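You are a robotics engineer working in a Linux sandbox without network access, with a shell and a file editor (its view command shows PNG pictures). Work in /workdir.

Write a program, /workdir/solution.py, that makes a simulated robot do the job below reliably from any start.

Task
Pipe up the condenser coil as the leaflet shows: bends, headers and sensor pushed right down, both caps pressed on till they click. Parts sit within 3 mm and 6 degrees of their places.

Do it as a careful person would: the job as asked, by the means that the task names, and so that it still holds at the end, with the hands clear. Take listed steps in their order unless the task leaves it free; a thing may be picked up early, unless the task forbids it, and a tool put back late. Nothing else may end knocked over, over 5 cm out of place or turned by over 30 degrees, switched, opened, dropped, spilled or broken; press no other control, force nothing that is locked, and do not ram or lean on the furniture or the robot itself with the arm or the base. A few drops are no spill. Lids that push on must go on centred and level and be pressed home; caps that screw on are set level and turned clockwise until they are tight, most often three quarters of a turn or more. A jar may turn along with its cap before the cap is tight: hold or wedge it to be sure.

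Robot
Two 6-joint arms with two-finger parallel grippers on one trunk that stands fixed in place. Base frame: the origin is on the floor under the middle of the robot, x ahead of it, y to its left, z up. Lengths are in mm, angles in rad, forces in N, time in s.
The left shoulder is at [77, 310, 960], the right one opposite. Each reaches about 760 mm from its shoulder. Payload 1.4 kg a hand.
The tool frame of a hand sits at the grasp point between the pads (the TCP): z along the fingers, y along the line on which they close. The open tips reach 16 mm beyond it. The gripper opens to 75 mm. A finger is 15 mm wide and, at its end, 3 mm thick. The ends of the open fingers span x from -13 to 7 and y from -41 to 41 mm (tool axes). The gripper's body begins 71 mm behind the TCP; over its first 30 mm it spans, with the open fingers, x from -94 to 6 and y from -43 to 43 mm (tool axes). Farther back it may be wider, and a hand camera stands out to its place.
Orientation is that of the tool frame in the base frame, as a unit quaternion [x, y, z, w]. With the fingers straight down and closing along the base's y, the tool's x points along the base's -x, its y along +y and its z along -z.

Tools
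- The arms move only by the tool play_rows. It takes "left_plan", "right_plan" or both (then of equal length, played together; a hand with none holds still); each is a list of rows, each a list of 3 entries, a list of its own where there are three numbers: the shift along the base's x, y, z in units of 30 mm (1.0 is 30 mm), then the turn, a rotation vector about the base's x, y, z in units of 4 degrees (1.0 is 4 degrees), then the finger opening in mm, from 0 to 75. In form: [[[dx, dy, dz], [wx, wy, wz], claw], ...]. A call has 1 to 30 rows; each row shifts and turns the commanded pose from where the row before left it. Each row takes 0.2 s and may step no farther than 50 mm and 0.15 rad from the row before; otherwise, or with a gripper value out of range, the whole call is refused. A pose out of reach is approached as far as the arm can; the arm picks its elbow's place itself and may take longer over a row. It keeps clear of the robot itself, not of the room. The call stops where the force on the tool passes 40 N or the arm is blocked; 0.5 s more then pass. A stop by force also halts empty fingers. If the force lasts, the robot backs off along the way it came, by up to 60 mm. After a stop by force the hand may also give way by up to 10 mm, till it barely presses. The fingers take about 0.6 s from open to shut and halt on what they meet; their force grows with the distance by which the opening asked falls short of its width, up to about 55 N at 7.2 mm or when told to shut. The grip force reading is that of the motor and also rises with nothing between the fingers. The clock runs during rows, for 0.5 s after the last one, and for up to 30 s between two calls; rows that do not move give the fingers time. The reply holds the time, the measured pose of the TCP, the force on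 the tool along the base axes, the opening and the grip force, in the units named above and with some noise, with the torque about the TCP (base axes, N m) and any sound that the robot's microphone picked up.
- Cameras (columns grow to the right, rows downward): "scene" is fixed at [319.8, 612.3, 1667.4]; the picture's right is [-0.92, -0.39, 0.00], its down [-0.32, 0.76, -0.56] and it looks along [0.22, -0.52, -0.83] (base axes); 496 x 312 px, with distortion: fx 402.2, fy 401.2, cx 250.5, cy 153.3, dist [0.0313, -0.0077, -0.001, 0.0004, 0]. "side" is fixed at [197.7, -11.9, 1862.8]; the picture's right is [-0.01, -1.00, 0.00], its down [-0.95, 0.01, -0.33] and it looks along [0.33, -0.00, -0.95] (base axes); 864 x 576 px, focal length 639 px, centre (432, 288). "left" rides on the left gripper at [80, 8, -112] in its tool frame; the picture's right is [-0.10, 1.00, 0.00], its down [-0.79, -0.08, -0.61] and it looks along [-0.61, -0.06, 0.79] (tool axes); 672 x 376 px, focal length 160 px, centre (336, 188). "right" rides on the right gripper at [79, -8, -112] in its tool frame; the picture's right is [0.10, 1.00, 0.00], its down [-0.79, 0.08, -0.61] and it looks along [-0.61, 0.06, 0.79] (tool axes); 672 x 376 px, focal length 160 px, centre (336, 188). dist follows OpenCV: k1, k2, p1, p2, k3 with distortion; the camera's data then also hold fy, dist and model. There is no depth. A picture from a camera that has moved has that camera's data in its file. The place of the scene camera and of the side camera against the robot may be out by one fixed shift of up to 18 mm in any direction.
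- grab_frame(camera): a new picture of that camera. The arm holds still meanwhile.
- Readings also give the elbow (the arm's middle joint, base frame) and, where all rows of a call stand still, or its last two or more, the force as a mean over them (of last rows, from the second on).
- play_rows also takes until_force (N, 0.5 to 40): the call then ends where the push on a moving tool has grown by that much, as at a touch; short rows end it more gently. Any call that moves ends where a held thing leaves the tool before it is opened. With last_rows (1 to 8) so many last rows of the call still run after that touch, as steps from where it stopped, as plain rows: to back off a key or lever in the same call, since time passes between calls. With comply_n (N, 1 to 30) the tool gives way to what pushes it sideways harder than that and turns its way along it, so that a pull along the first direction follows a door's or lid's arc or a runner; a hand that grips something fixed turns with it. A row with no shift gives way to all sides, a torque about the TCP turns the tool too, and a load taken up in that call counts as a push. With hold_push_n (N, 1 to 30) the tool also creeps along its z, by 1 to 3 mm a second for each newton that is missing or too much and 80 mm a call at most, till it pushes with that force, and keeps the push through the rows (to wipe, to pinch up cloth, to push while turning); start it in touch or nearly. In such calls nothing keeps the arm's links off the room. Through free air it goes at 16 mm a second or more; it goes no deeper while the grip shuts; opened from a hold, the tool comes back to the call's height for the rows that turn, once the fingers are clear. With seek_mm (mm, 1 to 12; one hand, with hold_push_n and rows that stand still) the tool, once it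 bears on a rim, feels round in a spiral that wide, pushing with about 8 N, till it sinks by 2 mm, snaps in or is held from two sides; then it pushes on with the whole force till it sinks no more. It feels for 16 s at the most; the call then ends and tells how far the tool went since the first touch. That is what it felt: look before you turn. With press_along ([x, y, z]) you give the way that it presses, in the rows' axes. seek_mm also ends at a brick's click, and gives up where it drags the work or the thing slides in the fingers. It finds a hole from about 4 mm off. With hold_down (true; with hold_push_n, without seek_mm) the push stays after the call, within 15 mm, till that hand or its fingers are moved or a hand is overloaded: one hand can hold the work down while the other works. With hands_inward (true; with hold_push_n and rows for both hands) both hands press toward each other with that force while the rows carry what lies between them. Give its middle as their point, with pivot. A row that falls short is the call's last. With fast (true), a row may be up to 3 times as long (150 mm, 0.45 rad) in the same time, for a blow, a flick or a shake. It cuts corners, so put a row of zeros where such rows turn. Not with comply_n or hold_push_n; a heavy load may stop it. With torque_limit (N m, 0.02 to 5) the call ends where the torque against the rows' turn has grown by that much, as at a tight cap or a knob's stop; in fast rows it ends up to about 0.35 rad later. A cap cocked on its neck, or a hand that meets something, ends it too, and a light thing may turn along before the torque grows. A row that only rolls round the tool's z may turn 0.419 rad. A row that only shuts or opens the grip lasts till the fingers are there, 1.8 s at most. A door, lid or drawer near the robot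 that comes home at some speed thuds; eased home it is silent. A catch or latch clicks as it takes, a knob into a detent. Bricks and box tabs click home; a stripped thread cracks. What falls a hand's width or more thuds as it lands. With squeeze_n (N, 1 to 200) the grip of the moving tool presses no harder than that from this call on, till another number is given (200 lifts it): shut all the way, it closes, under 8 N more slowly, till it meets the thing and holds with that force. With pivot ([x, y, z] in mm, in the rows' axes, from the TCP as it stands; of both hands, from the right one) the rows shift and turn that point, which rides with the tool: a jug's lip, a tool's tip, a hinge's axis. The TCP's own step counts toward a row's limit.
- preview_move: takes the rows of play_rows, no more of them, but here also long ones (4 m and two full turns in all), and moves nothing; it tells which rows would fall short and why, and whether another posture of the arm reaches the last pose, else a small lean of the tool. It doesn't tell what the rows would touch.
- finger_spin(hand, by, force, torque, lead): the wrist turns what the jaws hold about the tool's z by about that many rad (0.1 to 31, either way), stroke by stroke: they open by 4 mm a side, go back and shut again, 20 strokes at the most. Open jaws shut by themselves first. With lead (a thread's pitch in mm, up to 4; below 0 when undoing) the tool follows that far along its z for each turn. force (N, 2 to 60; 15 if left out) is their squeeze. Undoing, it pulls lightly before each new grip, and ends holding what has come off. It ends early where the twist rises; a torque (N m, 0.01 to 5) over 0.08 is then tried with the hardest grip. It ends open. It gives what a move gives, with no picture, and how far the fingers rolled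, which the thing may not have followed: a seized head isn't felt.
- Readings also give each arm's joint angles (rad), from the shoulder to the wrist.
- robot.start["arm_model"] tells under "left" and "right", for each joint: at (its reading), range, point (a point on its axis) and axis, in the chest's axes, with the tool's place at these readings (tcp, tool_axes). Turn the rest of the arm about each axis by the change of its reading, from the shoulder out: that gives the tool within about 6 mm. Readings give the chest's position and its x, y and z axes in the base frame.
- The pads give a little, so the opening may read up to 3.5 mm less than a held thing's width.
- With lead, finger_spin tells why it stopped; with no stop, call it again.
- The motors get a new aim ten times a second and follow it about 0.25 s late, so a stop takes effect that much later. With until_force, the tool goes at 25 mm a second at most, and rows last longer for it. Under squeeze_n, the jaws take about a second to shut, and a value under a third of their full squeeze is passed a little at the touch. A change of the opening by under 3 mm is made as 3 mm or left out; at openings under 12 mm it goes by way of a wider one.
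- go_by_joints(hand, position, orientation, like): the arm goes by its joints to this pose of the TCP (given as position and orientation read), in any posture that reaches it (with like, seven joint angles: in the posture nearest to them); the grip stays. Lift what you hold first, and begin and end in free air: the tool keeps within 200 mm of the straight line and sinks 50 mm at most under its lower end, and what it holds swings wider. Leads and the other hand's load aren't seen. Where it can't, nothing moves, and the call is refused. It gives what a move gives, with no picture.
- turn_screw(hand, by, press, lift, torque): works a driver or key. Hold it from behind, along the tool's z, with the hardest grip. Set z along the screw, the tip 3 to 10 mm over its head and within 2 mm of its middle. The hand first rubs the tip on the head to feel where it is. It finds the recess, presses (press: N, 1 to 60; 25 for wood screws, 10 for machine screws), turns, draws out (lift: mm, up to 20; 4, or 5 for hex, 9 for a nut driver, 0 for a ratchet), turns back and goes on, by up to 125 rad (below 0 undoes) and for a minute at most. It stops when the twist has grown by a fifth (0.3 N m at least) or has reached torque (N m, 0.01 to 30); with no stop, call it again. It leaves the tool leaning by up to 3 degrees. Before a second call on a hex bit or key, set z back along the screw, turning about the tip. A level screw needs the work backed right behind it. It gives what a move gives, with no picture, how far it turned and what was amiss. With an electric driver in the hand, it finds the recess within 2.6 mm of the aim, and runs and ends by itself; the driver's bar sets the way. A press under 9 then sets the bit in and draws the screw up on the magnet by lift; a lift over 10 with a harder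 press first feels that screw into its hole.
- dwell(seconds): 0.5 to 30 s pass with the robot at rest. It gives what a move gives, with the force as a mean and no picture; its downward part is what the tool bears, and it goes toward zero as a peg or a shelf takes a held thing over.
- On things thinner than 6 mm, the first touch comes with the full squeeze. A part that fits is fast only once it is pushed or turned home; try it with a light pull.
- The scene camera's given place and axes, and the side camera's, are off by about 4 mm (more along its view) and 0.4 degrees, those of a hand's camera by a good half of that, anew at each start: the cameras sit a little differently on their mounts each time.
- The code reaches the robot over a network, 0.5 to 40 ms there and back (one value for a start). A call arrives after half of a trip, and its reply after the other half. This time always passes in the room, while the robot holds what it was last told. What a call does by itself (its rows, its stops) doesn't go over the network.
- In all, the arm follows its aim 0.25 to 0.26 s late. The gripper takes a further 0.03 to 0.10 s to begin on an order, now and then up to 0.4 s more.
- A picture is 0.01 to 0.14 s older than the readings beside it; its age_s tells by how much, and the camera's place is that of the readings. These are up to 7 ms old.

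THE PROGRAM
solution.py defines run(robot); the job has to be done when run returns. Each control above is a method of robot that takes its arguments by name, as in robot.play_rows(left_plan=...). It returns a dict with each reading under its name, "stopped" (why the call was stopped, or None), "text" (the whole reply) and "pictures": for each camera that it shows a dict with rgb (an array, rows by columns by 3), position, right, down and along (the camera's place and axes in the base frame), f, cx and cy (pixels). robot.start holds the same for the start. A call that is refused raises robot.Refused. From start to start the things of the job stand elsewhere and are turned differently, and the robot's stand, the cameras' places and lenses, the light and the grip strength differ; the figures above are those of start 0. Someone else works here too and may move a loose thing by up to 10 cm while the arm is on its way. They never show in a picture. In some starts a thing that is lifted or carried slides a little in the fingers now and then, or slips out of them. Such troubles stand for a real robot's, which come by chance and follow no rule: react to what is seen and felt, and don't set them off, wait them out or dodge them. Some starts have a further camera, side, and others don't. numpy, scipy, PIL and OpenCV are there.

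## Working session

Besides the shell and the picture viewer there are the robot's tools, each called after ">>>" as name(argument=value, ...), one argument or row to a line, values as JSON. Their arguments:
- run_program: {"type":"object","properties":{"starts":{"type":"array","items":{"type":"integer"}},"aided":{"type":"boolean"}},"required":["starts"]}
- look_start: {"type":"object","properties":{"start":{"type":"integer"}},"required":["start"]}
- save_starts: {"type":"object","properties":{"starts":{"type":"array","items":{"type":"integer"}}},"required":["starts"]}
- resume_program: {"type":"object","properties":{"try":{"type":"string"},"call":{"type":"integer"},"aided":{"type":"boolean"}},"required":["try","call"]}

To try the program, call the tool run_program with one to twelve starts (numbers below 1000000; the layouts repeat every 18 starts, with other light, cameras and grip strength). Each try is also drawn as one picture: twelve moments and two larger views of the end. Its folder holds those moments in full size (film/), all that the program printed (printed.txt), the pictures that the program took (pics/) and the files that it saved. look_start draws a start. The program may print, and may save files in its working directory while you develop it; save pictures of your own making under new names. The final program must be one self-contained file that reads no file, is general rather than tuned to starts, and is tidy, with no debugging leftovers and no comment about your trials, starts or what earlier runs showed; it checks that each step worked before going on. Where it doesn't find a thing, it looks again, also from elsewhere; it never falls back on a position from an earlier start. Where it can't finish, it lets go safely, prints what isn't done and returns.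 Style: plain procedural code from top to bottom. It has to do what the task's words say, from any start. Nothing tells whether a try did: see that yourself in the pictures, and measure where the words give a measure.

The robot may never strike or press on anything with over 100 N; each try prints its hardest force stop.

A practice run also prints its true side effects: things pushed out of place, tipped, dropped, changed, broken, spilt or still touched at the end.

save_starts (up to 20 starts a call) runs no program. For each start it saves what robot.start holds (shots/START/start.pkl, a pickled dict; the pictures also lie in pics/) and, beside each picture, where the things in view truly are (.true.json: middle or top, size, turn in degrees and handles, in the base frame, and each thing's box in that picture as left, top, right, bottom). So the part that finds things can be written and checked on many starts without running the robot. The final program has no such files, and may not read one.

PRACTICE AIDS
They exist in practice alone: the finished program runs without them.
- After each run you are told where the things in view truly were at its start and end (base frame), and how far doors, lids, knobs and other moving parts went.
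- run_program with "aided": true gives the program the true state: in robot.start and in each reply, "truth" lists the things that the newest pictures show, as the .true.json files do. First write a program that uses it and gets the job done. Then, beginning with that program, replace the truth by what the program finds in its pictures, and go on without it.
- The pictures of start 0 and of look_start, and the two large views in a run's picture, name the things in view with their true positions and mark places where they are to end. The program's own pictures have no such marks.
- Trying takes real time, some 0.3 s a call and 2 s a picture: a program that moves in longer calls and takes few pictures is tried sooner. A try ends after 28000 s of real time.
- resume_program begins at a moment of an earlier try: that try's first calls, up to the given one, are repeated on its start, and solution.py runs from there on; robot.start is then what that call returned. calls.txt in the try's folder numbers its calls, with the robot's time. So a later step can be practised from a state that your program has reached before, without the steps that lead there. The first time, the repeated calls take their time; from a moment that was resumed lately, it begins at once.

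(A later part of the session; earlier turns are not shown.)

```bash
cd /workdir; cat p/a_head.py p/b_shapes.py p/c_vision.py
```

```text
"""Pipe up the condenser coil: bends, headers, caps and sensor, in the leaflet's order.

Lengths are in mm and poses are 4x4 matrices. Everything is reckoned in a world frame that is tied to the
coil: each hand picture that shows the coil also refines a model of how that arm differs from its readings.
"""
from types import SimpleNamespace

import cv2
import numpy as np
from scipy.spatial.transform import Rotation

S = SimpleNamespace()  # the robot, its last readings, the arms' state and the things found


class Trouble(Exception):
    """A step did not work, so things have to be looked at afresh."""


# ---------------------------------------------------------------- poses

def frame(R=np.eye(3), p=(0, 0, 0)):
    T = np.eye(4)
    T[:3, :3], T[:3, 3] = R, p
    return T


def turn(axis, angle):
    c, s = np.cos(angle), np.sin(angle)
    rows = {'x': [[1, 0, 0], [0, c, -s], [0, s, c]], 'y': [[c, 0, s], [0, 1, 0], [-s, 0, c]],
            'z': [[c, -s, 0], [s, c, 0], [0, 0, 1]]}
    return np.array(rows[axis])


def at(x, y, z, yaw=0):
    return frame(turn('z', np.radians(yaw)), (x, y, z))


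def up(z):
    return frame(p=(0, 0, z))


def inv(T):
    return frame(T[:3, :3].T, -T[:3, :3].T @ T[:3, 3])


def carry(T, X):
    return np.asarray(X, float) @ T[:3, :3].T + T[:3, 3]


def twist(v):
    return frame(Rotation.from_rotvec(v[3:]).as_matrix(), v[:3])


def untwist(T):
    return np.r_[T[:3, 3], Rotation.from_matrix(T[:3, :3]).as_rotvec()]


def adjoint(T):
    """Turns a small twist in the axes of T into the same motion in the axes that T is given in."""
    R = T[:3, :3]
    return np.block([[R, np.cross(T[:3, 3], R.T).T], [np.zeros((3, 3)), R]])


def spread(*sigma):
    """Covariance of a pose from three lengths and three angles in degrees."""
    return np.diag(np.r_[sigma[:3], np.radians(sigma[3:])] ** 2)


def yaw_of(T):
    return np.degrees(np.arctan2(T[1, 0], T[0, 0]))


def lean_of(T):
    return np.degrees(np.arccos(np.clip(T[2, 2], -1, 1)))


# ---------------------------------------------------------------- shapes: lists of (colour, corners of a convex piece)

GREY, COPPER, RED, BLUE, YELLOW, BLACK, SLATE, HIDDEN = range(8)
COLOUR = np.array([[150, 150, 146], [150, 98, 58], [165, 42, 42], [45, 95, 175], [190, 175, 30],
                   [50, 50, 50], [75, 90, 110], [60, 60, 60]], float)
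TABLE, MOUTH, BLOCK = 740.0, 853.5, 755.0  # heights of the table, the coil's tube mouths and the holders
PITCH, ROW, PLATE = 38.1, 33.0, -17.9
MOUTHS = np.array([[(1 - row) * ROW, (3.75 - col - (row == 1) / 2) * PITCH, 0] for row in range(3) for col in range(8)])
WELL = np.array([30.1, -167.0, 5.2])
RINGS = [(RED, MOUTHS[0]), (RED, MOUTHS[4]), (BLUE, MOUTHS[19]), (BLUE, MOUTHS[23]), (YELLOW, WELL * [1, 1, 0])]


def ring(centre, radius, axis=(0, 0, 1), n=28):
    axis = np.array(axis, float)
    u = np.cross(axis, [0, 1, 0] if abs(axis[1]) < 0.9 else [1, 0, 0])
    u /= np.linalg.norm(u)
    t = np.arange(n) * 2 * np.pi / n
    return np.add(centre, 1.004 * radius * (np.outer(np.cos(t), u) + np.outer(np.sin(t), np.cross(axis, u))))


def loft(colour, sections):
    return [(colour, np.vstack(pair)) for pair in zip(sections, sections[1:])]


def turned(colour, profile, origin=(0, 0, 0), axis=(0, 0, 1)):
    return loft(colour, [ring(np.add(origin, np.multiply(axis, z)), r, axis) for z, r in profile])


def box(colour, low, high):
    return [(colour, np.array([[x, y, z] for x in (low[0], high[0]) for y in (low[1], high[1])
                               for z in (low[2], high[2])], float))]


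def moved(shape, T):
    return [(colour, carry(T, X)) for colour, X in shape]


def coil_shape():
    shape = [(colour, ring(centre + [0, 0, PLATE], 13.3)) for colour, centre in RINGS]
    for centre in MOUTHS:
        shape += turned(COPPER, [(0, 8.55), (-2.8, 7.12), (-13.4, 7.12), (PLATE, 6.05)], centre)
    return shape + turned(COPPER, [(0, 5.4), (PLATE - WELL[2], 5.4)], WELL)


def bend_shape():
    r, half, straight = 6.0, PITCH / 2, 17.6
    arc = [ring((half * np.cos(a), 0, straight + half * np.sin(a)), r, (-np.sin(a), 0, np.cos(a)))
           for a in np.linspace(0, np.pi, 13)]
    return loft(COPPER, [ring((half, 0, 0), r)] + arc + [ring((-half, 0, 0), r)])


def header_shape(colour, r, stub):
    shape = turned(COPPER, [(60, stub), (75, stub), (95, stub)])
    for s in (1, -1):
        shape += turned(COPPER, [(1.1, 6.05), (15, 6.05), (35, 6.05), (60, 6.05)], (s * 2 * PITCH, 0, 0))
        for paint, stations in ((COPPER, (0, 13, 27.3)), (colour, (27.3, 42, 57.1)), (COPPER, (57.1, 72, 88.8))):
            shape += turned(paint, [(s * x, r) for x in stations], (0, 0, 60), (1, 0, 0))
    return shape


FINGER = np.array([[16, 3, -8, 3.5, 3], [0, 4.4, -21, 5.6, 5.5], [-28, 6, -43, 14, 10], [-52, 7, -69, 24, 16],
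                   [-60, 7, -94, 26, 16]])  # z, front x, back x, thickness at the front and at the back


def gripper_shape(opening):
    y = opening / 2
    shape = box(HIDDEN, (-94, -43, -90), (6, 43, -60)) + box(HIDDEN, (-100, -y - 30, -62), (6, y + 30, -51))
    for s in (1, -1):
        shape += loft(BLACK, [np.array([[f, s * y, z], [f, s * (y + t), z], [b, s * (y + u), z], [b, s * y, z]])
                              for z, f, b, t, u in FINGER[:4]])
    return shape + turned(HIDDEN, [(-85, 30), (-150, 30)], (-44, 0, 0))


COIL = coil_shape()
COIL_BODY = [piece for x, y, z in ((53, 183, PLATE), (66, 203, -77), (68, 217, -103))
             for piece in box(GREY, (-x, -y, TABLE - MOUTH), (x, y, z))]
LEAFLET = box(GREY, (135, -200, TABLE - MOUTH), (400, 235, 100))
CAPS = {'inlet header': 'red cap', 'outlet header': 'blue cap'}
SHAPES = {
    'bend': bend_shape(),
    'inlet header': header_shape(RED, 9.25, 7.6),
    'outlet header': header_shape(BLUE, 7.7, 5.95),
    'red cap': turned(RED, [(0, 11), (17.2, 10), (18, 9.2)]),
    'blue cap': turned(BLUE, [(0, 9.3), (17.2, 8.3), (18, 7.5)]),
    'sensor': (turned(GREY, [(0, 3), (24.9, 3)]) + turned(YELLOW, [(24.9, 6.2), (26.2, 7.55), (45.4, 7.55), (46.7, 6.2)])
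               + turned(BLACK, [(46.7, 4.7), (53.1, 4.7), (53.7, 4.1)])),
}


# ---------------------------------------------------------------- fitting shapes to pictures

SWELL = 0.3  # how far, in pixels, blur and shading may shift all of an outline outwards or inwards


def view(picture):
    U, _, V = np.linalg.svd(np.array([picture['right'], picture['down'], picture['along']]).T)
    return SimpleNamespace(T=frame(U @ V, picture['position']), rgb=picture['rgb'].astype(np.float32), blind=[],
                           f=np.array([picture['f'], picture.get('fy', picture['f'])]), dist=picture.get('dist'),
                           c=np.array([picture['cx'], picture['cy']]) - 0.5)


def pixels(v, X):
    """Where points given in the camera's axes appear in its picture."""
    x = X[..., :2] / np.maximum(X[..., 2:], 1.0)
    if v.dist is not None:
        k1, k2, p1, p2, k3 = v.dist
        a, b, r = x[..., 0], x[..., 1], np.minimum((x * x).sum(-1), 2)
        g = 1 + k1 * r + k2 * r ** 2 + k3 * r ** 3
        x = np.stack([a * g + 2 * p1 * a * b + p2 * (r + 2 * a * a), b * g + p1 * (r + 2 * b * b) + 2 * p2 * a * b], -1)
    return x * v.f + v.c


def sample(image, uv):
    flat = uv.reshape(-1, uv.shape[-2], 2).astype(np.float32)
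    parts = [cv2.remap(image, flat[k:k + 30000], None, cv2.INTER_LINEAR, borderMode=cv2.BORDER_REPLICATE)
             for k in range(0, len(flat), 30000)]
    return np.concatenate(parts).reshape(uv.shape[:-1] + image.shape[2:])


def paint(v, shape, T, others, fine):
    """A map of the colour expected at each pixel (plus 16 on the shape itself), and the shape's piece outlines."""
    h, w = v.rgb.shape[:2]
    W, pieces = inv(v.T), []
    for own, group, A in ((1, shape, W @ T), (0, [*others, *v.blind], W)):
        for colour, X in group:
            C = carry(A, X)
            uv = pixels(v, C)
            if C[:, 2].min() < 12 or (uv.max(0) < 0).any() or (uv.min(0) > (w, h)).any():
                continue
            k = cv2.convexHull(uv.astype(np.float32), returnPoints=False)[:, 0]
            flat = np.ptp(X[:, 2]) < 1e-6
            pieces.append((np.linalg.norm(C.mean(0)) + 1000 * flat, own, colour, X[k], uv[k]))
    pieces.sort(key=lambda piece: -piece[0])
    label = np.zeros((h * fine, w * fine), np.uint8)
    for _, own, colour, _, uv in pieces:
        cv2.fillConvexPoly(label, np.round(((uv + 0.5) * fine - 0.5) * 16).astype(np.int32), colour + 16 * own, 8, 4)
    return label, [piece[2:] for piece in pieces if piece[1] and piece[2] != GREY]


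def outline(v, shape, T, others=(), fine=3):
    """Visible edge points, one to a pixel: rows of point (3), pixel (2), normal (2), colour inside and outside."""
    label, hulls = paint(v, shape, T, others, fine)
    rows = [np.zeros((0, 8))]
    for colour, X, uv in hulls:
        side = np.roll(uv, -1, 0) - uv
        length = np.hypot(*side.T) + 1e-9
        run = np.r_[0, np.cumsum(length)]
        t = np.arange(0.5, run[-1], 1.0)
        k = np.searchsorted(run, t) - 1
        a = ((t - run[k]) / length[k])[:, None]
        rows.append(np.c_[X[k] * (1 - a) + np.roll(X, -1, 0)[k] * a, uv[k] + side[k] * a,
                          side[k, 1] / length[k], -side[k, 0] / length[k], np.full(len(k), colour)])
    o = np.vstack(rows)
    o = o[((o[:, 3:5] > 4) & (o[:, 3:5] < np.array(v.rgb.shape[1::-1]) - 5)).all(1)]
    steps = np.array([-1.6, -0.6, 0.7, 1.5, 2.3])[:, None, None]
    across = ((o[:, 3:5] + steps * o[:, 5:7] + 0.5) * fine).astype(int)
    seen = label[across[..., 1], across[..., 0]]
    beyond = seen[2] % 16
    clean = (seen[:2] == o[:, 7] + 16).all(0) & (seen[2:] % 16 == beyond).all(0) & (beyond != o[:, 7]) & (beyond != HIDDEN)
    return np.c_[o, beyond][clean]


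def contrast(o):
    """The change of hue expected across each edge point, or of brightness where the hue is alike.

    Against the pale background brightness counts a little too, as the rim of a shiny part is often dark.
    """
    step = COLOUR[o[:, 7].astype(int)] - COLOUR[o[:, 8].astype(int)]
    hue = step - step.mean(1, keepdims=True)
    size = np.linalg.norm(hue, axis=1, keepdims=True)
    return np.where(size > 35, hue / np.maximum(size, 1) - 0.08 * (o[:, 8:] == GREY), np.sign(step.mean(1, keepdims=True)) / 4)


def edges(v, o, reach):
    """How far along its normal each edge point truly lies, and how strong the edge is there."""
    d = np.arange(-reach - 1, reach + 1.01, 0.5)
    spots = (o[:, None, 3:5] + d[:, None] * o[:, None, 5:7]).astype(np.float32)
    profile = cv2.remap(v.rgb, spots, None, cv2.INTER_CUBIC, borderMode=cv2.BORDER_REPLICATE)
    g = np.einsum('nkc,nc->nk', profile[:, :-2] - profile[:, 2:], contrast(o))
    k = np.argmax(g[:, 1:-1] * np.exp(-0.5 * (d[2:-2] / reach) ** 2), 1) + 1
    a, b, c = (g[np.arange(len(g)), k + step] for step in (-1, 0, 1))
    return d[k + 1] + 0.25 * np.clip((a - c) / np.minimum(a - 2 * b + c, -1e-6), -2, 2), b


def edge_motion(v, T, o):
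    """How each edge point moves along its normal with a twist of the shape, and with a swelling of the outline."""
    A = inv(v.T) @ T
    C, n = carry(A, o[:, :3]), o[:, 5:7] * v.f
    g = np.c_[n / C[:, 2:], -(n * C[:, :2]).sum(1) / C[:, 2] ** 2] @ A[:3, :3]
    return np.c_[g, np.cross(o[:, :3], g), np.ones(len(o))]


def fit(views, shape, T, cov, reaches=(4, 3, 2, 1.5, 1.5), others=(), expected=None):
    """Refine a pose from its outlines. cov is the doubt about the expected pose (T if none), in the shape's axes."""
    expected = T if expected is None else expected
    prior = np.zeros((7, 7))
    prior[:6, :6], prior[6, 6] = np.linalg.inv(cov), 1 / SWELL ** 2
    for reach in reaches:
        seen = [(v, o) for v, o in ((v, outline(v, shape, T, others)) for v in views) if len(o)]
        if not seen:
            return SimpleNamespace(T=expected, cov=cov, score=0.0, count=0, points=0)
        d, strength = np.hstack([edges(v, o, reach) for v, o in seen])
        J = np.vstack([edge_motion(v, T, o) for v, o in seen])
        x, x0 = np.zeros(7), np.r_[untwist(inv(T) @ expected), 0]
        for _ in range(5):
            w = np.clip((strength - 2) / 8, 0, 1) / (1 + ((d - J @ x) / (reach / 5)) ** 2) * 2 / reach ** 2
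            H = J.T @ (J * w[:, None]) + prior
            x = np.linalg.solve(H, J.T @ (w * d) + prior @ x0)
        T = T @ twist(x[:6])
    good = (abs(d - J @ x) < 0.6) & (strength > 4)
    return SimpleNamespace(T=T, cov=np.linalg.inv(H)[:6, :6], score=good.mean(), count=good.sum(), points=len(good))


def grid(span, step):
    axes = [np.arange(-(s // step), s // step + 1) * step for s in span]
    return np.stack(np.meshgrid(*axes), -1).reshape(-1, len(span))


def search(v, shape, T, cov, span, step=2, others=(), tries=3):
    """Fit a shape that may lie as far as span from T along each of the world's axes."""
    o = outline(v, shape, T, others)
    if len(o) < 10:
        return fit([v], shape, T, cov, others=others)
    o = o[::max(1, len(o) // 200)]
    shifts, soft, n = grid(span, step) @ T[:3, :3], cv2.GaussianBlur(v.rgb, (0, 0), 1.5), 1.5 * o[:, 5:7]
    uv = pixels(v, carry(inv(v.T) @ T, o[:, :3] + shifts[:, None]))
    merit = np.clip(((sample(soft, uv - n) - sample(soft, uv + n)) * contrast(o)).sum(2), -20, 20).mean(1)
    fits = []
    for _ in range(tries):
        best = shifts[merit.argmax()]
        merit[np.linalg.norm(shifts - best, axis=1) < 2.5 * step] = -99
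        fits.append(fit([v], shape, T @ frame(p=best), cov, (4, 3, 3, 2, 1.5, 1.5), others, T))
    return max(fits, key=worth)


def worth(f):
    return f.count * f.score


def hue(rgb):
    return 3 * (rgb - rgb.mean(-1, keepdims=True)) / (rgb.sum(-1, keepdims=True) + 30)


def likeness(v):
    """For each pixel and each colour up to SLATE, how much the pixel looks like it (0 to 1)."""
    if not hasattr(v, 'like'):
        h = cv2.GaussianBlur(hue(v.rgb), (0, 0), 0.6)
        h -= np.median(h[::4, ::4].reshape(-1, 3), 0)
        size, ideal = np.linalg.norm(h, axis=-1, keepdims=True), hue(COLOUR[:HIDDEN])
        full = np.maximum(np.linalg.norm(ideal, axis=1), 0.1)
        angle = np.arccos(np.clip(h @ ideal.T / (size + 1e-6) / full, -1, 1))
        v.like = (np.clip(size / full * 2.5 - 0.3, 0, 1) * np.exp(-0.5 * (angle / 0.27) ** 2)).astype(np.float32)
        v.like[..., GREY] = 1 - v.like[..., COPPER:BLACK].max(-1)
        v.like[..., BLUE] *= np.clip(size[..., 0] / full[BLUE] * 4 - 1.4, 0, 1)
    return v.like


def spot_coil(v, centre, span, yaws):
    """A rough pose of the coil, from where its mouths and its five coloured rings match the picture."""
    marks = [(COPPER, m + [0, 0, -5]) for m in MOUTHS] + [(GREY, m + [0, PITCH / 2, -12]) for m in MOUTHS]
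    marks += [(colour, p) for colour, c in RINGS for p in ring(c + [0, 0, PLATE], 10.5, n=10)]
    colours, points = np.array([m[0] for m in marks]), np.array([m[1] for m in marks])
    places, found = centre + grid(span, 3), []
    for yaw in yaws:
        uv = pixels(v, carry(inv(v.T), places[:, None] + carry(at(0, 0, 0, yaw), points)))
        merit = sum(sample(np.ascontiguousarray(likeness(v)[..., c]), uv[:, colours == c]).sum(1) for c in set(colours))
        found.append((merit.max(), at(*places[merit.argmax()], yaw)))
    return max(found, key=lambda f: f[0])[1]
```

```bash
cd /workdir; cat p/d_arm.py p/e_move.py
```

```text
# ---------------------------------------------------------------- the arms

SIDE = {'left': 1, 'right': -1}
UPPER, FORE, WRIST, HAND, OFFSET = 264.0, 252.2, 73.85, 166.45, 43.85
LOW = np.array([-2.583, -1.535, 0.24, -1.535, 0.035, -2.059])
HIGH = np.array([3.019, 2.059, 3.054, 1.535, 3.106, 2.059])
STIFFNESS = np.array([80, 80, 80, 10, 10, 10]) * 1000.0  # N mm per rad
FRICTION = np.radians([0.35, 0.75, 0.8, 0.5, 0.4, 0.5])  # how far a joint trails its command
PLAY = np.radians([0.15, 0.04, 0.01, 0.01, 0.02, 0.03])  # how far a link trails its motor
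FLEX = np.radians([0, 0.14, -0.14, 0.54, 1.53, 0]) / 1000  # how far a link sags, per N mm of a 1 kg hand
# The unknowns of an arm: joint offsets, the pose of its base and the pose of its camera on the hand.
USUAL = np.r_[np.radians([0, 0, 0.7, 0, 0, 0]), 0, 0, 0, np.radians([0, -1.05, 0]), np.zeros(6)]
DOUBT = np.r_[np.radians([0.5, 0.4, 0.5, 1.5, 1.5, 2]), 14, 14, 3, np.radians([0.3, 0.3, 0.4]),
              2, 1.7, 1.5, np.radians([0.2, 0.2, 0.2])]
SCATTER = spread(0.4, 0.4, 0.35, 0.1, 0.1, 0.08)  # what the model leaves unexplained, at the tool


def shoulder(hand):
    return np.array([60, 300 * SIDE[hand], 960.0])


def bearing_of(hand, T):
    return np.degrees(np.arctan2(*(T[:3, 3] - shoulder(hand))[1::-1]))


def forward(hand, q):
    s, pitch = SIDE[hand], q[1] + q[2] + q[3]
    slopes, links = np.array([q[1], q[1] + q[2] - 0.24, pitch]), np.array([UPPER, FORE, WRIST])
    A = turn('z', -s * q[0])
    R = A @ turn('y', pitch) @ turn('x', -s * (q[4] - np.pi / 2)) @ turn('z', -s * q[5])
    return frame(R, shoulder(hand) + A @ [20 + links @ np.sin(slopes), 0, links @ np.cos(slopes)] + R @ [OFFSET, 0, HAND])


def inverse(hand, T):
    """Joint angles for one pose or many, and the margin left to the arm's limits (mm or degrees)."""
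    s, R = SIDE[hand], T[..., :3, :3]
    w = T[..., :3, 3] - R @ [OFFSET, 0, HAND] - shoulder(hand)
    bearing = np.arctan2(w[..., 1], w[..., 0])
    c, n = np.cos(bearing)[..., None], np.sin(bearing)[..., None]
    ahead, aside = c * R[..., 0, :] + n * R[..., 1, :], c * R[..., 1, :] - n * R[..., 0, :]
    pitch = np.arctan2(ahead[..., 2], R[..., 2, 2]) % (2 * np.pi)
    r, h = np.hypot(w[..., 0], w[..., 1]) - 20 - WRIST * np.sin(pitch), w[..., 2] - WRIST * np.cos(pitch)
    elbow = np.arccos(np.clip((r * r + h * h - UPPER ** 2 - FORE ** 2) / (2 * UPPER * FORE), -1, 1))
    lift = np.arctan2(r, h) - np.arctan2(FORE * np.sin(elbow), UPPER + FORE * np.cos(elbow))
    q = np.stack([-s * bearing, lift, elbow + 0.24, pitch - lift - elbow - 0.24,
                  np.pi / 2 + s * np.arcsin(np.clip(aside[..., 2], -1, 1)), -s * np.arctan2(aside[..., 0], aside[..., 1])], -1)
    room = np.degrees(np.minimum(q - LOW, HIGH - q))[..., [0, 1, 3, 4, 5]].min(-1)
    return q, np.minimum(UPPER + FORE - np.hypot(r, h), room)


def jacobian(hand, q):
    """The tool's twist, in its own axes, for each joint."""
    back = inv(forward(hand, q))
    return np.array([untwist(back @ forward(hand, q + step)) for step in 1e-5 * np.eye(6)]).T / 1e-5


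def torques(hand, q, force, point=(0, 0, 0)):
    """The joint torques of a force (base axes) at a point of the tool."""
    force = forward(hand, q)[:3, :3].T @ force
    return jacobian(hand, q).T @ np.r_[force, np.cross(point, force)]


def pointing(x, y, z, bearing, tilt, roll=0):
    """A tool pose whose fingers lean from straight down towards a bearing; at roll 0 the camera is underneath."""
    return frame(turn('z', np.radians(bearing)) @ turn('y', np.radians(180 - tilt)) @ turn('z', np.radians(roll)), (x, y, z))


def read_pose(hand):
    q = np.delete(np.array(S.reading[hand + '_joint angles']), 2)
    return frame(forward(hand, q)[:3, :3], S.reading[hand + '_position'])


def set_up_arm(hand):
    T = read_pose(hand)
    q = inverse(hand, T)[0]
    S.arms[hand] = SimpleNamespace(
        q=q, command=T, opening=75.0, held=None, model=USUAL.copy(), cov=np.diag(DOUBT ** 2), drift=np.eye(4),
        mount=inv(T) @ view(S.reading['pictures'][hand]).T, slack=np.zeros(6), settled=0)


def base_error(hand):
    pivot = frame(p=shoulder(hand))
    return pivot @ twist(S.arms[hand].model[6:12]) @ inv(pivot)


def joint_error(hand, q):
    arm = S.arms[hand]
    return arm.model[:6] + FLEX * torques(hand, q, [0, 0, -9.81], (-44, 0, -120)) - PLAY * arm.slack


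def tool_pose(hand, q=None):
    """Where the tool truly is at these joint readings."""
    q = S.arms[hand].q if q is None else q
    return base_error(hand) @ forward(hand, q + joint_error(hand, q)) @ S.arms[hand].drift


def camera_mount(hand):
    return S.arms[hand].mount @ twist(S.arms[hand].model[12:])


def joints_for(hand, T):
    """The joint readings at which the tool truly is at T."""
    q = inverse(hand, inv(base_error(hand)) @ T @ inv(S.arms[hand].drift))[0]
    return q - joint_error(hand, q - joint_error(hand, q))


def margin(hand, T):
    return inverse(hand, inv(base_error(hand)) @ T)[1]


def take_reading(reading):
    S.reading = reading
    S.heard += [line for line in reading['text'].split('\n') if line.startswith('heard')]
    for hand, arm in S.arms.items():
        arm.q = inverse(hand, read_pose(hand))[0]
        arm.slack = np.clip((commanded(hand) - arm.q) / np.radians(0.1), -1, 1)


def commanded(hand):
    return inverse(hand, S.arms[hand].command)[0]


def play(hand, joints, opening=None, **options):
    """Command these joint angles, one row each. Returns why the call was stopped, if it was."""
    arm = S.arms[hand]
    arm.opening = arm.opening if opening is None else float(opening)
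    for first in range(0, len(joints), 30):
        rows, aim = [], arm.command
        for q in joints[first:first + 30]:
            T = forward(hand, np.clip(q, LOW + [0, 0, 0.05, 0, 0, 0], HIGH))
            T[:3, 3] = aim[:3, 3] + (T[:3, 3] - aim[:3, 3]).round(1)  # as the robot rounds it
            spin = Rotation.from_matrix(T[:3, :3] @ aim[:3, :3].T).as_rotvec(degrees=True)
            rows.append([((T[:3, 3] - aim[:3, 3]) / 30).tolist(), (spin / 4).tolist(), arm.opening])
            aim = T
        try:
            reading = S.robot.play_rows(**{hand + '_plan': rows}, **options)
        except S.robot.Refused as refusal:
            raise Trouble(f'a move was refused ({refusal})')
        arm.command = aim
        take_reading(reading)
        if S.reading['stopped']:
            arm.command, arm.settled = read_pose(hand), 0
            note('STOP', S.reading['stopped'][:110])
            return S.reading['stopped']
    return None


def steps(hand, q0, q1, length=30, angle=0.11):
    """Joint angles from q0 to q1, so close that no row moves or turns the tool by more than is given."""
    count = 1
    while True:
        way = np.linspace(q0, q1, count + 1)
        poses = [forward(hand, q) for q in way]
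        moves = np.array([untwist(inv(a) @ b) for a, b in zip(poses, poses[1:])])
        excess = max(np.linalg.norm(moves[:, :3], axis=1).max() / length, np.linalg.norm(moves[:, 3:], axis=1).max() / angle)
        if excess <= 1:
            return list(way[1:])
        count = max(count + 1, int(count * excess))


def glance(hand):
    """A picture from a hand's camera, placed by the arm's model."""
    arm = S.arms[hand]
    v = view(S.robot.grab_frame(camera=hand)['pictures'][hand])
    arm.q, arm.drift = inverse(hand, v.T @ inv(arm.mount))[0], np.eye(4)
    place_view(hand, v)
    return v


def look(hand):
    """A glance. If it shows the coil, its place and the arm's model are corrected by that."""
    arm, v = S.arms[hand], glance(hand)
    mount = camera_mount(hand)
    A = np.hstack([jacobian(hand, arm.q), adjoint(inv(tool_pose(hand)) @ frame(p=shoulder(hand))), adjoint(mount)])
    to_coil = -adjoint(inv(S.coil) @ tool_pose(hand))
    A = to_coil @ A
    cov = A @ arm.cov @ A.T + to_coil @ SCATTER @ to_coil.T
    others = standing() + held_shape(hand, v.T)
    if np.trace(cov[:3, :3]) > 6 ** 2:
        start = spot_coil(v, S.coil[:3, 3], (48, 48, 24), [yaw_of(S.coil)])
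        found = fit([v], COIL, start, cov, (6, 5, 4, 3, 2, 2, 1.5, 1.5), others, S.coil)
    else:
        found = fit([v], COIL, S.coil, cov, (3, 2, 1.5, 1.5), others)
    v.anchored = found.score > 0.55 and found.count > 100
    if v.anchored:
        gain = arm.cov @ A.T @ np.linalg.inv(cov)
        arm.model = arm.model + gain @ untwist(inv(S.coil) @ found.T)
        arm.cov = arm.cov - gain @ (cov - found.cov) @ gain.T
        arm.drift = inv(tool_pose(hand)) @ S.coil @ inv(found.T) @ v.T @ inv(camera_mount(hand))
        place_view(hand, v)
    return v


def place_view(hand, v):
    T = tool_pose(hand)
    v.T, v.blind = T @ camera_mount(hand), moved(gripper_shape(S.reading[hand + '_width']), T)


def standing(skip=()):
    """The pieces of all parts that are not in a hand, in the world's axes."""
    parts = [part for part in S.parts if part.T is not None and not any(part is other for other in skip)]
    return [piece for part in parts for piece in moved(part.shape, part.T)]


def scenery(skip=()):
    return standing(skip) + moved(COIL + COIL_BODY, S.coil) + S.fixtures


def held_shape(hand, camera):
    part = S.arms[hand].held
    return moved(part.shape, camera @ part.grip) if part else []


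# ---------------------------------------------------------------- moving without touching

CORNER, CELL, CELLS = np.array([100, -750]), 2.0, (450, 750)
GAPS = (0, 2, 4, 6, 8, 12)
TREMOR = np.radians([0.3, 0.95, -0.85, 0.3, -0.35, 0.35])  # about each joint's friction, phased so that the tool moves little


def gripper_points(opening):
    """Points on the fingers, the body and the camera, in the tool's axes."""
    points = []
    for z in np.r_[16:-20:-4, -20:-61:-8]:
        front, back, t, u = (np.interp(-z, -FINGER[:, 0], column) for column in FINGER[:, 1:].T)
        for a in np.linspace(0, 1, int((front - back) / 8) + 2):
            points += [[front + (back - front) * a, s * (opening / 2 + y), z] for y in (0, t + (u - t) * a) for s in (1, -1)]
    points += [[x, y, z] for x in np.linspace(-94, 6, 9) for y in np.linspace(-43, 43, 8) for z in (-68, -85)
               if z == -68 or x in (-94, 6) or abs(y) == 43]
    points += [p for z in (-105, -130, -160, -190, -220) for p in ring((-44, 0, z), 30, n=12)]
    points += [[x, 0, z] for x in range(-10, 80, 10) for z in (-130, -120)]
    camera = np.array([[0, 1, 0], [-0.79, 0, -0.61], [-0.61, 0, 0.79]])
    points += [[80, 0, -112] + np.array([a, b, c]) @ camera for a in np.linspace(-24, 24, 7) for b in (-16, -8, 0, 8, 16)
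               for c in (-32, -24, -16, -8, 0) if b == -16 or c == 0]
    return np.array(points)


def relief(skip=(), extra=()):
    """Height maps of the table with all that is on it, grown by each of the GAPS."""
    heights = np.full(CELLS, TABLE, np.float32)
    pieces = scenery(skip) + moved(LEAFLET, S.coil) + list(extra)
    for _, X in sorted(pieces, key=lambda piece: piece[1][:, 2].max()):
        uv = ((X[:, :2] - CORNER)[:, ::-1] / CELL * 16).astype(np.int32)
        cv2.fillConvexPoly(heights, cv2.convexHull(uv), float(X[:, 2].max()), 8, 4)
    return [cv2.dilate(heights, cv2.getStructuringElement(cv2.MORPH_ELLIPSE, (gap + 1, gap + 1))) + gap for gap in GAPS]


def clearance(maps, poses, points):
    """For each tool pose, the widest of the GAPS that the points keep, or -5 if they touch."""
    W = np.einsum('nij,kj->nki', poses[:, :3, :3], points) + poses[:, None, :3, 3]
    i, j = np.moveaxis(np.clip(np.round((W[..., :2] - CORNER) / CELL).astype(int), 0, np.array(CELLS) - 1), -1, 0)
    gaps = np.full(len(poses), -5.0)
    for gap, heights in zip(GAPS, maps):
        gaps[(W[..., 2] > heights[i, j]).all(1)] = gap
    return gaps


def hand_points(hand):
    arm = S.arms[hand]
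    load = [X[::4] for _, X in held_shape(hand, camera_mount(hand))]
    return np.vstack([gripper_points(max(arm.opening, S.reading[hand + '_width']))] + load)


def rest_pose(hand):
    return pointing(330, 370 * SIDE[hand], 1010, 0, 10)


def raised(hand, T, height):
    """T lifted by that height, and drawn towards the shoulder as far as is needed to stay in reach."""
    inward = (shoulder(hand) - T[:3, 3]) * [1, 1, 0]
    options = np.array([frame(p=inward / np.linalg.norm(inward) * d + [0, 0, height]) @ T for d in range(0, 200, 10)])
    return options[np.argmax(margin(hand, options) > 3)]


def travel(hand, T, opening=None):
    """Take the tool to T through free air, by the lowest way that keeps clear of everything."""
    arm, maps = S.arms[hand], relief()
    points, here = hand_points(hand), tool_pose(hand)
    best = None
    for first, last in sorted(((a, b) for a in (0, 30, 70, 120, 200) for b in (0, 30, 70, 120, 200)), key=sum):
        stops = [raised(hand, pose, height) for pose, height in ((here, first), (T, last)) if height] + [T]
        way = [commanded(hand)]
        for stop in stops:
            way += steps(hand, way[-1], joints_for(hand, stop))
        error = base_error(hand), joint_error(hand, way[-1])
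        fine = np.array([error[0] @ forward(hand, q + error[1]) for a, b in zip(way, way[1:]) for q in np.linspace(a, b, 5)[1:]])
        gaps = np.minimum(clearance(maps, fine, points), clearance(maps, up(-8) @ fine, points) + 6)
        from_ends = np.minimum(*(np.linalg.norm(fine[:, :3, 3] - end[:3, 3], axis=1) for end in (here, T)))
        lack = np.maximum(np.minimum(from_ends / 3 - 5, 12) - gaps, 0).sum()
        if best is None or lack < best[0]:
            best = lack, way[1:]
        if lack == 0:
            break
    arm.drift, arm.settled = np.eye(4), 0
    if best[0] > 0: note('lack', best[0])
    if play(hand, eased(best[1]), opening):
        raise Trouble('a move was stopped')


def use(hand):
    """Park the hand that was last at work, unless it is this one."""
    if S.busy not in (hand, None):
        travel(S.busy, rest_pose(S.busy))
    S.busy = hand


def eased(way):
    """The same way with a gentle end."""
    return way if len(way) < 2 else way[:-1] + [0.4 * way[-2] + 0.6 * way[-1], 0.1 * way[-2] + 0.9 * way[-1], way[-1]]


def trembling(way, first, last):
    sizes = np.linspace(first, last, len(way))
    return [q + (-1) ** k * size * TREMOR for k, (q, size) in enumerate(zip(way, sizes))]


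def glide(hand, T, step=3, force=0, point=(0, 0, 0)):
    """A short straight move. A tremor that fades at its end keeps the joints from sticking short of T.

    With a force, each joint is commanded as far ahead as it will yield when that point of the tool presses down.
    """
    arm = S.arms[hand]
    arm.slack = np.zeros(6)
    goal = joints_for(hand, T)
    goal = goal + torques(hand, goal, [0, 0, -force], point) / STIFFNESS
    way = steps(hand, commanded(hand), goal, step, 0.04)
    way = way + [goal] * (len(way) % 2)
    stopped = play(hand, trembling(way, 1.4, 1.8) + trembling([goal] * 14, 1.8, 0.6) + [goal])
    arm.slack = np.zeros(6)
    return stopped


def miss(hand, T, point):
    return carry(tool_pose(hand), point) - carry(T, point)


def settle(hand, T, point, within=1.5, tries=4, height=4):
    """Glide to T in free air. Where the arm comes to rest is taken for its command, which cancels its sag."""
    arm = S.arms[hand]
    if margin(hand, T) < -2:
        raise Trouble('a pose is out of reach')
    for _ in range(tries):
        if glide(hand, T) or np.linalg.norm(miss(hand, T, point)) > 30:
            raise Trouble('the arm is held up')
        trust, arm.settled = max(0.9 / (1 + arm.settled), 0.3), arm.settled + 1
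        arm.command = forward(hand, arm.q * trust + commanded(hand) * (1 - trust))
        error = miss(hand, T, point)
        note('settle', error)
        if np.hypot(*error[:2]) < within and abs(error[2]) < height:
            break


def set_fingers(hand, opening):
    play(hand, [commanded(hand)] * 2, opening)
    return S.reading[hand + '_width']
```

```bash
cd /workdir; cat p/f_survey.py p/g_grasp.py
```

```text
# ---------------------------------------------------------------- finding the things

STEP = 4.0
AXES = [np.arange(290, 860, STEP), np.arange(-560, 600, STEP), np.arange(TABLE + 4, 842, STEP)]
COUNT = {'bend': 10}


def lying(height):
    return frame(turn('x', np.pi / 2), (0, 0, height))


STANCES = {
    'bend': [(up(3), range(0, 180, 10)), (lying(6.35), range(0, 360, 15))],
    'inlet header': [(up(5), range(0, 180, 3))],
    'outlet header': [(up(5), range(0, 180, 3))],
    'red cap': [(up(0), [0])],
    'blue cap': [(up(0), [0])],
    'sensor': [(up(0), [0]), (lying(8), range(0, 360, 20))],
}


def survey_poses(hand, again):
    """Three views of the coil, which show how the arm errs, and three of the table; or other views of the table."""
    (x, y), s = S.coil[:2, 3], SIDE[hand]
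    if again:
        return [pointing(350, y / 2 + s * 130, 960, -s * 10, 5), pointing(560, y + s * 250, 960, -s * 20, 30),
                pointing(640, y + s * 410, 930, -s * 20, 35), pointing(480, s * 450, 960, s * 10, 20)]
    return [pointing(x - 110, y + s * 110, 960, -s * 20, 35), pointing(x - 60, y + s * 90, 950, -s * 15, 45, 80),
            pointing(x - 90, y + s * 60, 950, -s * 20, 45, -70), pointing(490, y / 2 + s * 110, 980, -s * 15, 26),
            pointing(600, y + s * 330, 950, 0, 40), pointing(420, y / 2 + s * 330, 1000, 0, 18)]


def fixed_views():
    """Pictures from the fixed cameras, each placed by how it sees the coil."""
    views = []
    for name in [name for name in ('scene', 'side') if name in S.robot.start['pictures']]:
        v = view(S.robot.grab_frame(camera=name)['pictures'][name])
        A = adjoint(inv(S.coil) @ v.T)
        start = spot_coil(v, S.coil[:3, 3], (18, 18, 0), [yaw_of(S.coil)])
        found = fit([v], COIL, start, A @ spread(6, 6, 8, 0.4, 0.4, 0.4) @ A.T, (2, 1.5, 1.5), standing(), S.coil)
        v.T = S.coil @ inv(found.T) @ v.T
        views.append(v)
    return views


def tour(again=False):
    views = []
    for hand in SIDE:
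        use(hand)
        for T in survey_poses(hand, again):
            options = np.array([raised(hand, T, height) for height in (0, 20, 40, 60)])
            travel(hand, options[clearance(relief(), up(-15) @ options, gripper_points(75)).argmax()], 75)
            views.append(look(hand))
            keep('s', views[-1])
    use(None)
    return views + fixed_views()


def colour_volume(views, heights=AXES[2]):
    """For each small cell above the table, how far the views agree that it has each colour."""
    cells = np.stack(np.meshgrid(*AXES[:2], heights, indexing='ij'), -1).astype(np.float32)
    total, weight = np.zeros(cells.shape[:3] + (SLATE + 1,), np.float32), np.full(cells.shape[:3], 0.3, np.float32)
    for v in views:
        free = (paint(v, moved(COIL + COIL_BODY, S.coil) + standing(), np.eye(4), [], 1)[0] == 0).astype(np.float32)
        free[[0, -1]] = free[:, [0, -1]] = 0
        C = carry(inv(v.T), cells).astype(np.float32)
        uv = pixels(v, C)
        trust = sample(cv2.erode(free, np.ones((5, 5))), uv) * (C[..., 2] > 20) / (1 + (C[..., 2] / v.f[0] / 2.5) ** 4)
        total[..., :4] += trust[..., None] * sample(np.ascontiguousarray(likeness(v)[..., :4]), uv)
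        total[..., 4:] += trust[..., None] * sample(np.ascontiguousarray(likeness(v)[..., 4:]), uv)
        weight += trust
    x, y = cells[..., 0] - S.coil[0, 3], cells[..., 1] - S.coil[1, 3]
    leaflet = (x > 115) & (y > -200) & (y < 250) | (x > 190) & (abs(y) < 300)
    return total / np.where(leaflet, np.inf, weight)[..., None]


def skeleton(shape):
    """Weighted, coloured points: along the middle of a shape, and beside it, where that colour should be lacking."""
    marks = []
    for colour, X in shape:
        a, b = X[:len(X) // 2].mean(0), X[len(X) // 2:].mean(0)
        count = int(round(np.linalg.norm(b - a) / 6))
        for t in (np.arange(count) + 0.5) / max(count, 1) if colour not in (GREY, BLACK) else ():
            middle, radius = a + (b - a) * t, np.linalg.norm(X[0] - a)
            marks += [[1, colour, *middle]]
            marks += [[-0.12, colour, *p] for p in ring(middle, radius + 9, (b - a) / np.linalg.norm(b - a), 6)]
    marks = np.array(marks)
    colours = set(marks[:, 1])
    for colour in colours:
        own = marks[:, 1] == colour
        marks[own, 0] /= (marks[own, 0] > 0).sum() * len(colours)
    return marks


def matches(volume, shape, stance, yaws):
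    """The places that suit a shape in one stance, as (merit, pose)."""
    marks, pad, (nx, ny) = skeleton(shape), 32, volume.shape[:2]
    padded = np.pad(np.moveaxis(volume, (2, 3), (1, 0)), ((0, 0), (0, 0), (pad, pad), (pad, pad)))
    merits = np.zeros((len(yaws), nx, ny), np.float32)
    for merit, yaw in zip(merits, yaws):
        cells = np.round(carry(at(0, 0, TABLE - AXES[2][0], yaw) @ stance, marks[:, 2:]) / STEP).astype(int)
        for (weight, colour), (i, j, k) in zip(marks[:, :2], cells):
            merit += weight * padded[int(colour), np.clip(k, 0, len(AXES[2]) - 1), pad + i:pad + i + nx, pad + j:pad + j + ny]
    best, which = merits.max(0), merits.argmax(0)
    peaks = np.argwhere((best == cv2.dilate(best, np.ones((9, 9)))) & (best > 0.36))
    return [(best[i, j], at(AXES[0][i], AXES[1][j], TABLE, yaws[which[i, j]]) @ stance) for i, j in peaks]


def find_fixtures(views):
    """The slate-coloured rack and holders, as rows of small boxes."""
    slate = (colour_volume(views, [BLOCK])[:, :, 0, SLATE] > 0.4).astype(np.uint8)
    slate = cv2.morphologyEx(cv2.morphologyEx(slate, cv2.MORPH_CLOSE, np.ones((3, 3))), cv2.MORPH_OPEN, np.ones((3, 3)))
    count, label = cv2.connectedComponents(slate)
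    boxes = []
    for k in range(1, count):
        (x, y), size, yaw = cv2.minAreaRect(np.argwhere(label == k).astype(np.float32) * STEP)
        if size[0] * size[1] > 900:
            xs, ys = (np.linspace(-side / 2, side / 2, int(side / 22) + 2) for side in size)
            tiles = [box(SLATE, (a, b, TABLE), (c, d, BLOCK))[0] for a, c in zip(xs, xs[1:]) for b, d in zip(ys, ys[1:])]
            boxes += moved(tiles, at(AXES[0][0] + x, AXES[1][0] + y, 0, yaw))
    return boxes


def missing(kind):
    return COUNT.get(kind, 1) - sum(part.kind == kind for part in S.parts)


def on_coil(part):
    return part.T[2, 3] > TABLE + 80


def find_parts(views):
    """Find all parts that are not on the coil: the large ones first, as they may hide small ones."""
    S.parts = [part for part in S.parts if on_coil(part)]
    for kinds in (('inlet header', 'outlet header'), ('bend', 'red cap', 'blue cap', 'sensor')):
        volume = colour_volume(views)
        for kind in filter(missing, kinds):
            shape = SHAPES[kind]
            found = [match for stance, yaws in STANCES[kind] for match in matches(volume, shape, stance, yaws)]
            for merit, T in sorted(found, key=lambda match: -match[0]):
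                if missing(kind) and all(apart(shape, T, part) > 10 for part in S.parts):
                    S.parts.append(SimpleNamespace(kind=kind, shape=shape, T=T, done=False, merit=merit))
    S.fixtures = find_fixtures(views)
    for part in S.parts:
        if not on_coil(part):
            others = scenery([part])
            nearest = sorted(views, key=lambda v: np.linalg.norm(v.T[:3, 3] - part.T[:3, 3]) / v.f[0])[:8]
            f = fit(nearest, part.shape, part.T, resting(part.T, 3, 2, 5), (2, 1.5, 1.5), others)
            part.T, part.score = f.T, (f.score, f.count)


def apart(shape, T, part):
    """The least distance between the middle lines of a shape and of a part."""
    a, b = (carry(pose, marks[marks[:, 0] > 0, 2:]) for pose, marks in ((T, skeleton(shape)), (part.T, skeleton(part.shape))))
    return np.linalg.norm(a[:, None] - b, axis=2).min()


def resting(T, sideways, height, yaw):
    """The doubt, in its own axes, about the pose of something that rests on a level surface."""
    A = adjoint(frame(T[:3, :3].T))
    return A @ spread(sideways, sideways, height, 0.4, 0.4, yaw) @ A.T


def survey():
    views = tour()
    find_parts(views)
    if any(map(missing, SHAPES)):
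        views += tour(again=True)
        find_parts(views)
    note('survey', [(kind, missing(kind)) for kind in SHAPES if missing(kind)], *['%s %.2f %.2f %d' % (p.kind[:3], p.merit, p.score[0], lean_of(p.T)) for p in S.parts if not on_coil(p)])
    return views


# ---------------------------------------------------------------- choosing a grasp

TIP = np.array([3.0, 0, 16])  # the corner of the fingertips that is lowest when the camera is underneath
PAD = np.array([-4.0, 0, 7])  # the middle of the pads' ends
SIGHT = np.linspace(PAD, [80, 0, -112], 26)[5:]  # the camera's line of sight to the pads
NEVER = -1000.0
CLEAR = 16  # how much wider than a part the fingers open


def grasp(R, spot, point, width, cost=0.0):
    """The tool turned by R in a part's axes, with a point of the tool at a spot of the part."""
    return SimpleNamespace(T=frame(R, np.subtract(spot, R @ point)), width=width, cost=cost)


def pinches(bearings, tilts, height, width, past=0.0, cost=0.0):
    """Grasps of something upright, with a level closing axis and the fingertips at that height, that far past its middle."""
    return [grasp(pointing(0, 0, 0, b, t)[:3, :3], carry(at(0, 0, height, b), (past, 0, 0)), TIP, width, cost + 0.2 * abs(t - 35))
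            for b in bearings for t in tilts]


def cap_grasps(width):
    """The flatter the hand lies, the higher it has to grip to keep its camera off the table."""
    around = range(0, 360, 5)
    return (pinches(around, range(10, 53, 2), 5, width, 1.5) + pinches(around, [54], 8, width, 2, 8)
            + pinches(around, [56], 12.2, width, 0.5, 25))


def tube_grasps(spots, cants, leans, width):
    """Grasps of a tube along x, with the closing axis canted round the tube and the fingers leaning along it."""
    return [grasp(turn('z', side) @ turn('x', np.radians(a)) @ turn('y', np.radians(180 - b)), spot, PAD, width,
                  0.15 * np.hypot(a, b) + 0.1 * abs(spot[0]))
            for spot in spots for a in cants for b in leans for side in (0, np.pi)]


def header_grasps(r, stub):
    spots = [(x, 0, 60) for x in (-55, -35, 35, 55)]
    return (pinches(range(0, 360, 6), range(20, 78, 4), 75, 2 * stub, 3)
            + tube_grasps(spots, [0], range(-30, 61, 6), 2 * r))


GRASPS = {
    'bend': pinches((90, -90), range(14, 60, 2), 13, 50.8) + tube_grasps([(0, 0, 36.65)], [0], range(-30, 64, 3), 12.7),
    'inlet header': header_grasps(9.5, 7.9),
    'outlet header': header_grasps(7.94, 6.35),
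    'red cap': cap_grasps(22),
    'blue cap': cap_grasps(18),
    'sensor': pinches(range(0, 360, 5), range(10, 66, 3), 30, 16, 2.5),
}
TURNS = {'bend': (0, 180), 'inlet header': (0, 180), 'outlet header': (0, 180)}  # the rest is round


def reach_merit(hand, poses, lifts=(0, 20)):
    """How well tool poses suit an arm; far below 0 if not at all."""
    reach = np.min([margin(hand, up(z) @ poses) for z in lifts], 0)
    wrist = poses[:, :3, 3] + poses[:, :3, :3] @ [-OFFSET, 0, -HAND]
    return np.where((reach > 2) & (wrist[:, 1] * SIDE[hand] > -80), np.interp(reach, [2, 8, 20], [0, 20, 30]), NEVER)


def fitness(hand, poses, maps, points):
    """The same, together with the room that these points of the hand have."""
    merit = reach_merit(hand, poses)
    ok = merit > NEVER
    merit[ok] += np.interp(clearance(maps, poses[ok], points), [-5, 0, 2, 4, 8], [NEVER, -25, 0, 15, 22])
    return merit


def opening_for(kind, width, taking=True):
    return width + (26 if taking and kind == 'sensor' else CLEAR)


def ways_round(kind, T):
    return [T @ at(0, 0, 0, angle) for angle in TURNS.get(kind, range(0, 360, 15))]


def ratings(hand, kind, places, maps, wanted=True, taking=True):
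    """The fitness of each wanted grasp for a part at each of these places."""
    poses, widths = (np.array([getattr(g, name) for g in GRASPS[kind]]) for name in ('T', 'width'))
    merit = np.full((len(places), len(poses)), NEVER)
    for width in set(widths):
        some, points = wanted & (widths == width), gripper_points(opening_for(kind, width, taking))
        for row, T in zip(merit, places):
            row[some] = fitness(hand, T @ poses[some], maps, points)
    return merit


def plan(parts, targets, least, whim=0, wish=None):
    """The best part, hand, grasp and target, of those with at least that fitness at both ends.

    whim varies the choice, and wish gives each hand a further merit for each grasp.
    """
    kind, options = parts[0].kind, []
    poses, costs = (np.array([getattr(g, name) for g in GRASPS[kind]]) for name in ('T', 'cost'))
    before, after = relief(), relief(parts if len(parts) == 1 else ())
    for hand in SIDE:
        taking = ratings(hand, kind, [part.T for part in parts], before, wish[hand] > NEVER / 2 if wish else True)
        putting = ratings(hand, kind, targets, after, taking.max(0) >= least, False)
        merit = np.where((taking >= least) & (putting.max(0) >= least), taking + putting.max(0), NEVER)
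        merit += S.random.normal(0, whim, merit.shape) - costs + (wish[hand] if wish else 0)
        for row, part in zip(merit, parts):
            row += 20 * (clearance(before, part.T @ poses, SIGHT) >= 0) + 10 * (part.T[2, 3] < TABLE + 4)
            best = row.argmax()
            options.append(SimpleNamespace(merit=row[best], part=part, hand=hand, grasp=GRASPS[kind][best],
                                           target=targets[putting[:, best].argmax()]))
    best = max(options, key=lambda option: option.merit)
    return best if best.merit > NEVER / 2 else None


def free_spots(kind):
    """Poses in which such a part can stand on the table with room around it."""
    spots = np.array([at(x, y, TABLE, yaw) for x in range(370, 660, 30) for y in range(-480, 481, 30) for yaw in range(0, 360, 30)])
    around = np.vstack([ring(X.mean(0) * [1, 1, 0] + [0, 0, 13], r, n=8) for _, X in SHAPES[kind] for r in (8, 20)])
    return spots[clearance(relief(), spots, around) == GAPS[-1]]


def handy_spots(kind, seat, least):
    """Free places on the table from which a part is taken well with the grasp that best suits its seat."""
    maps, bare, suits = relief(), [np.full(CELLS, TABLE + gap) for gap in GAPS], {}
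    for hand, side in SIDE.items():
        taking = ratings(hand, kind, [at(430, 250 * side, TABLE, yaw) for yaw in range(0, 360, 30)], bare).max(0)
        seating = ratings(hand, kind, ways_round(kind, seat), maps, taking=False).max(0)
        worse = np.minimum(taking, seating)
        suits[hand] = np.where(worse >= least, worse - [g.cost / 2 for g in GRASPS[kind]], NEVER)
    hand = max(SIDE, key=lambda name: suits[name].max())
    if suits[hand].max() == NEVER:
        return []
    g = GRASPS[kind][suits[hand].argmax()]
    spots = free_spots(kind)
    merit = fitness(hand, spots @ g.T, maps, gripper_points(opening_for(kind, g.width)))
    spots, merit = spots[merit >= least], merit[merit >= least]
    merit += 20 * (clearance(maps, spots @ g.T, SIGHT) >= 0) + S.random.uniform(0, 1, len(spots))
    return [T for spot in spots[np.argsort(-merit)[:30 if kind in TURNS else 6]] for T in ways_round(kind, spot)]


def choose(parts, job, wish=None):
    """A plan that leads straight to the seat if there is a good one, or else to a spot where the grip is changed."""
    ways = [(least, direct) for least in (20, 0, -30) for direct in (True, False)]
    for least, direct in sorted(ways, key=lambda way: job.set_down and not way[1]):
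        targets = ways_round(job.kind, job.seat) if direct else handy_spots(job.kind, job.seat, least)
        option = plan(parts, targets, least, min(2 * job.tries, 8), wish) if targets else None
        if option:
            option.direct = direct
            return option
    return None
```

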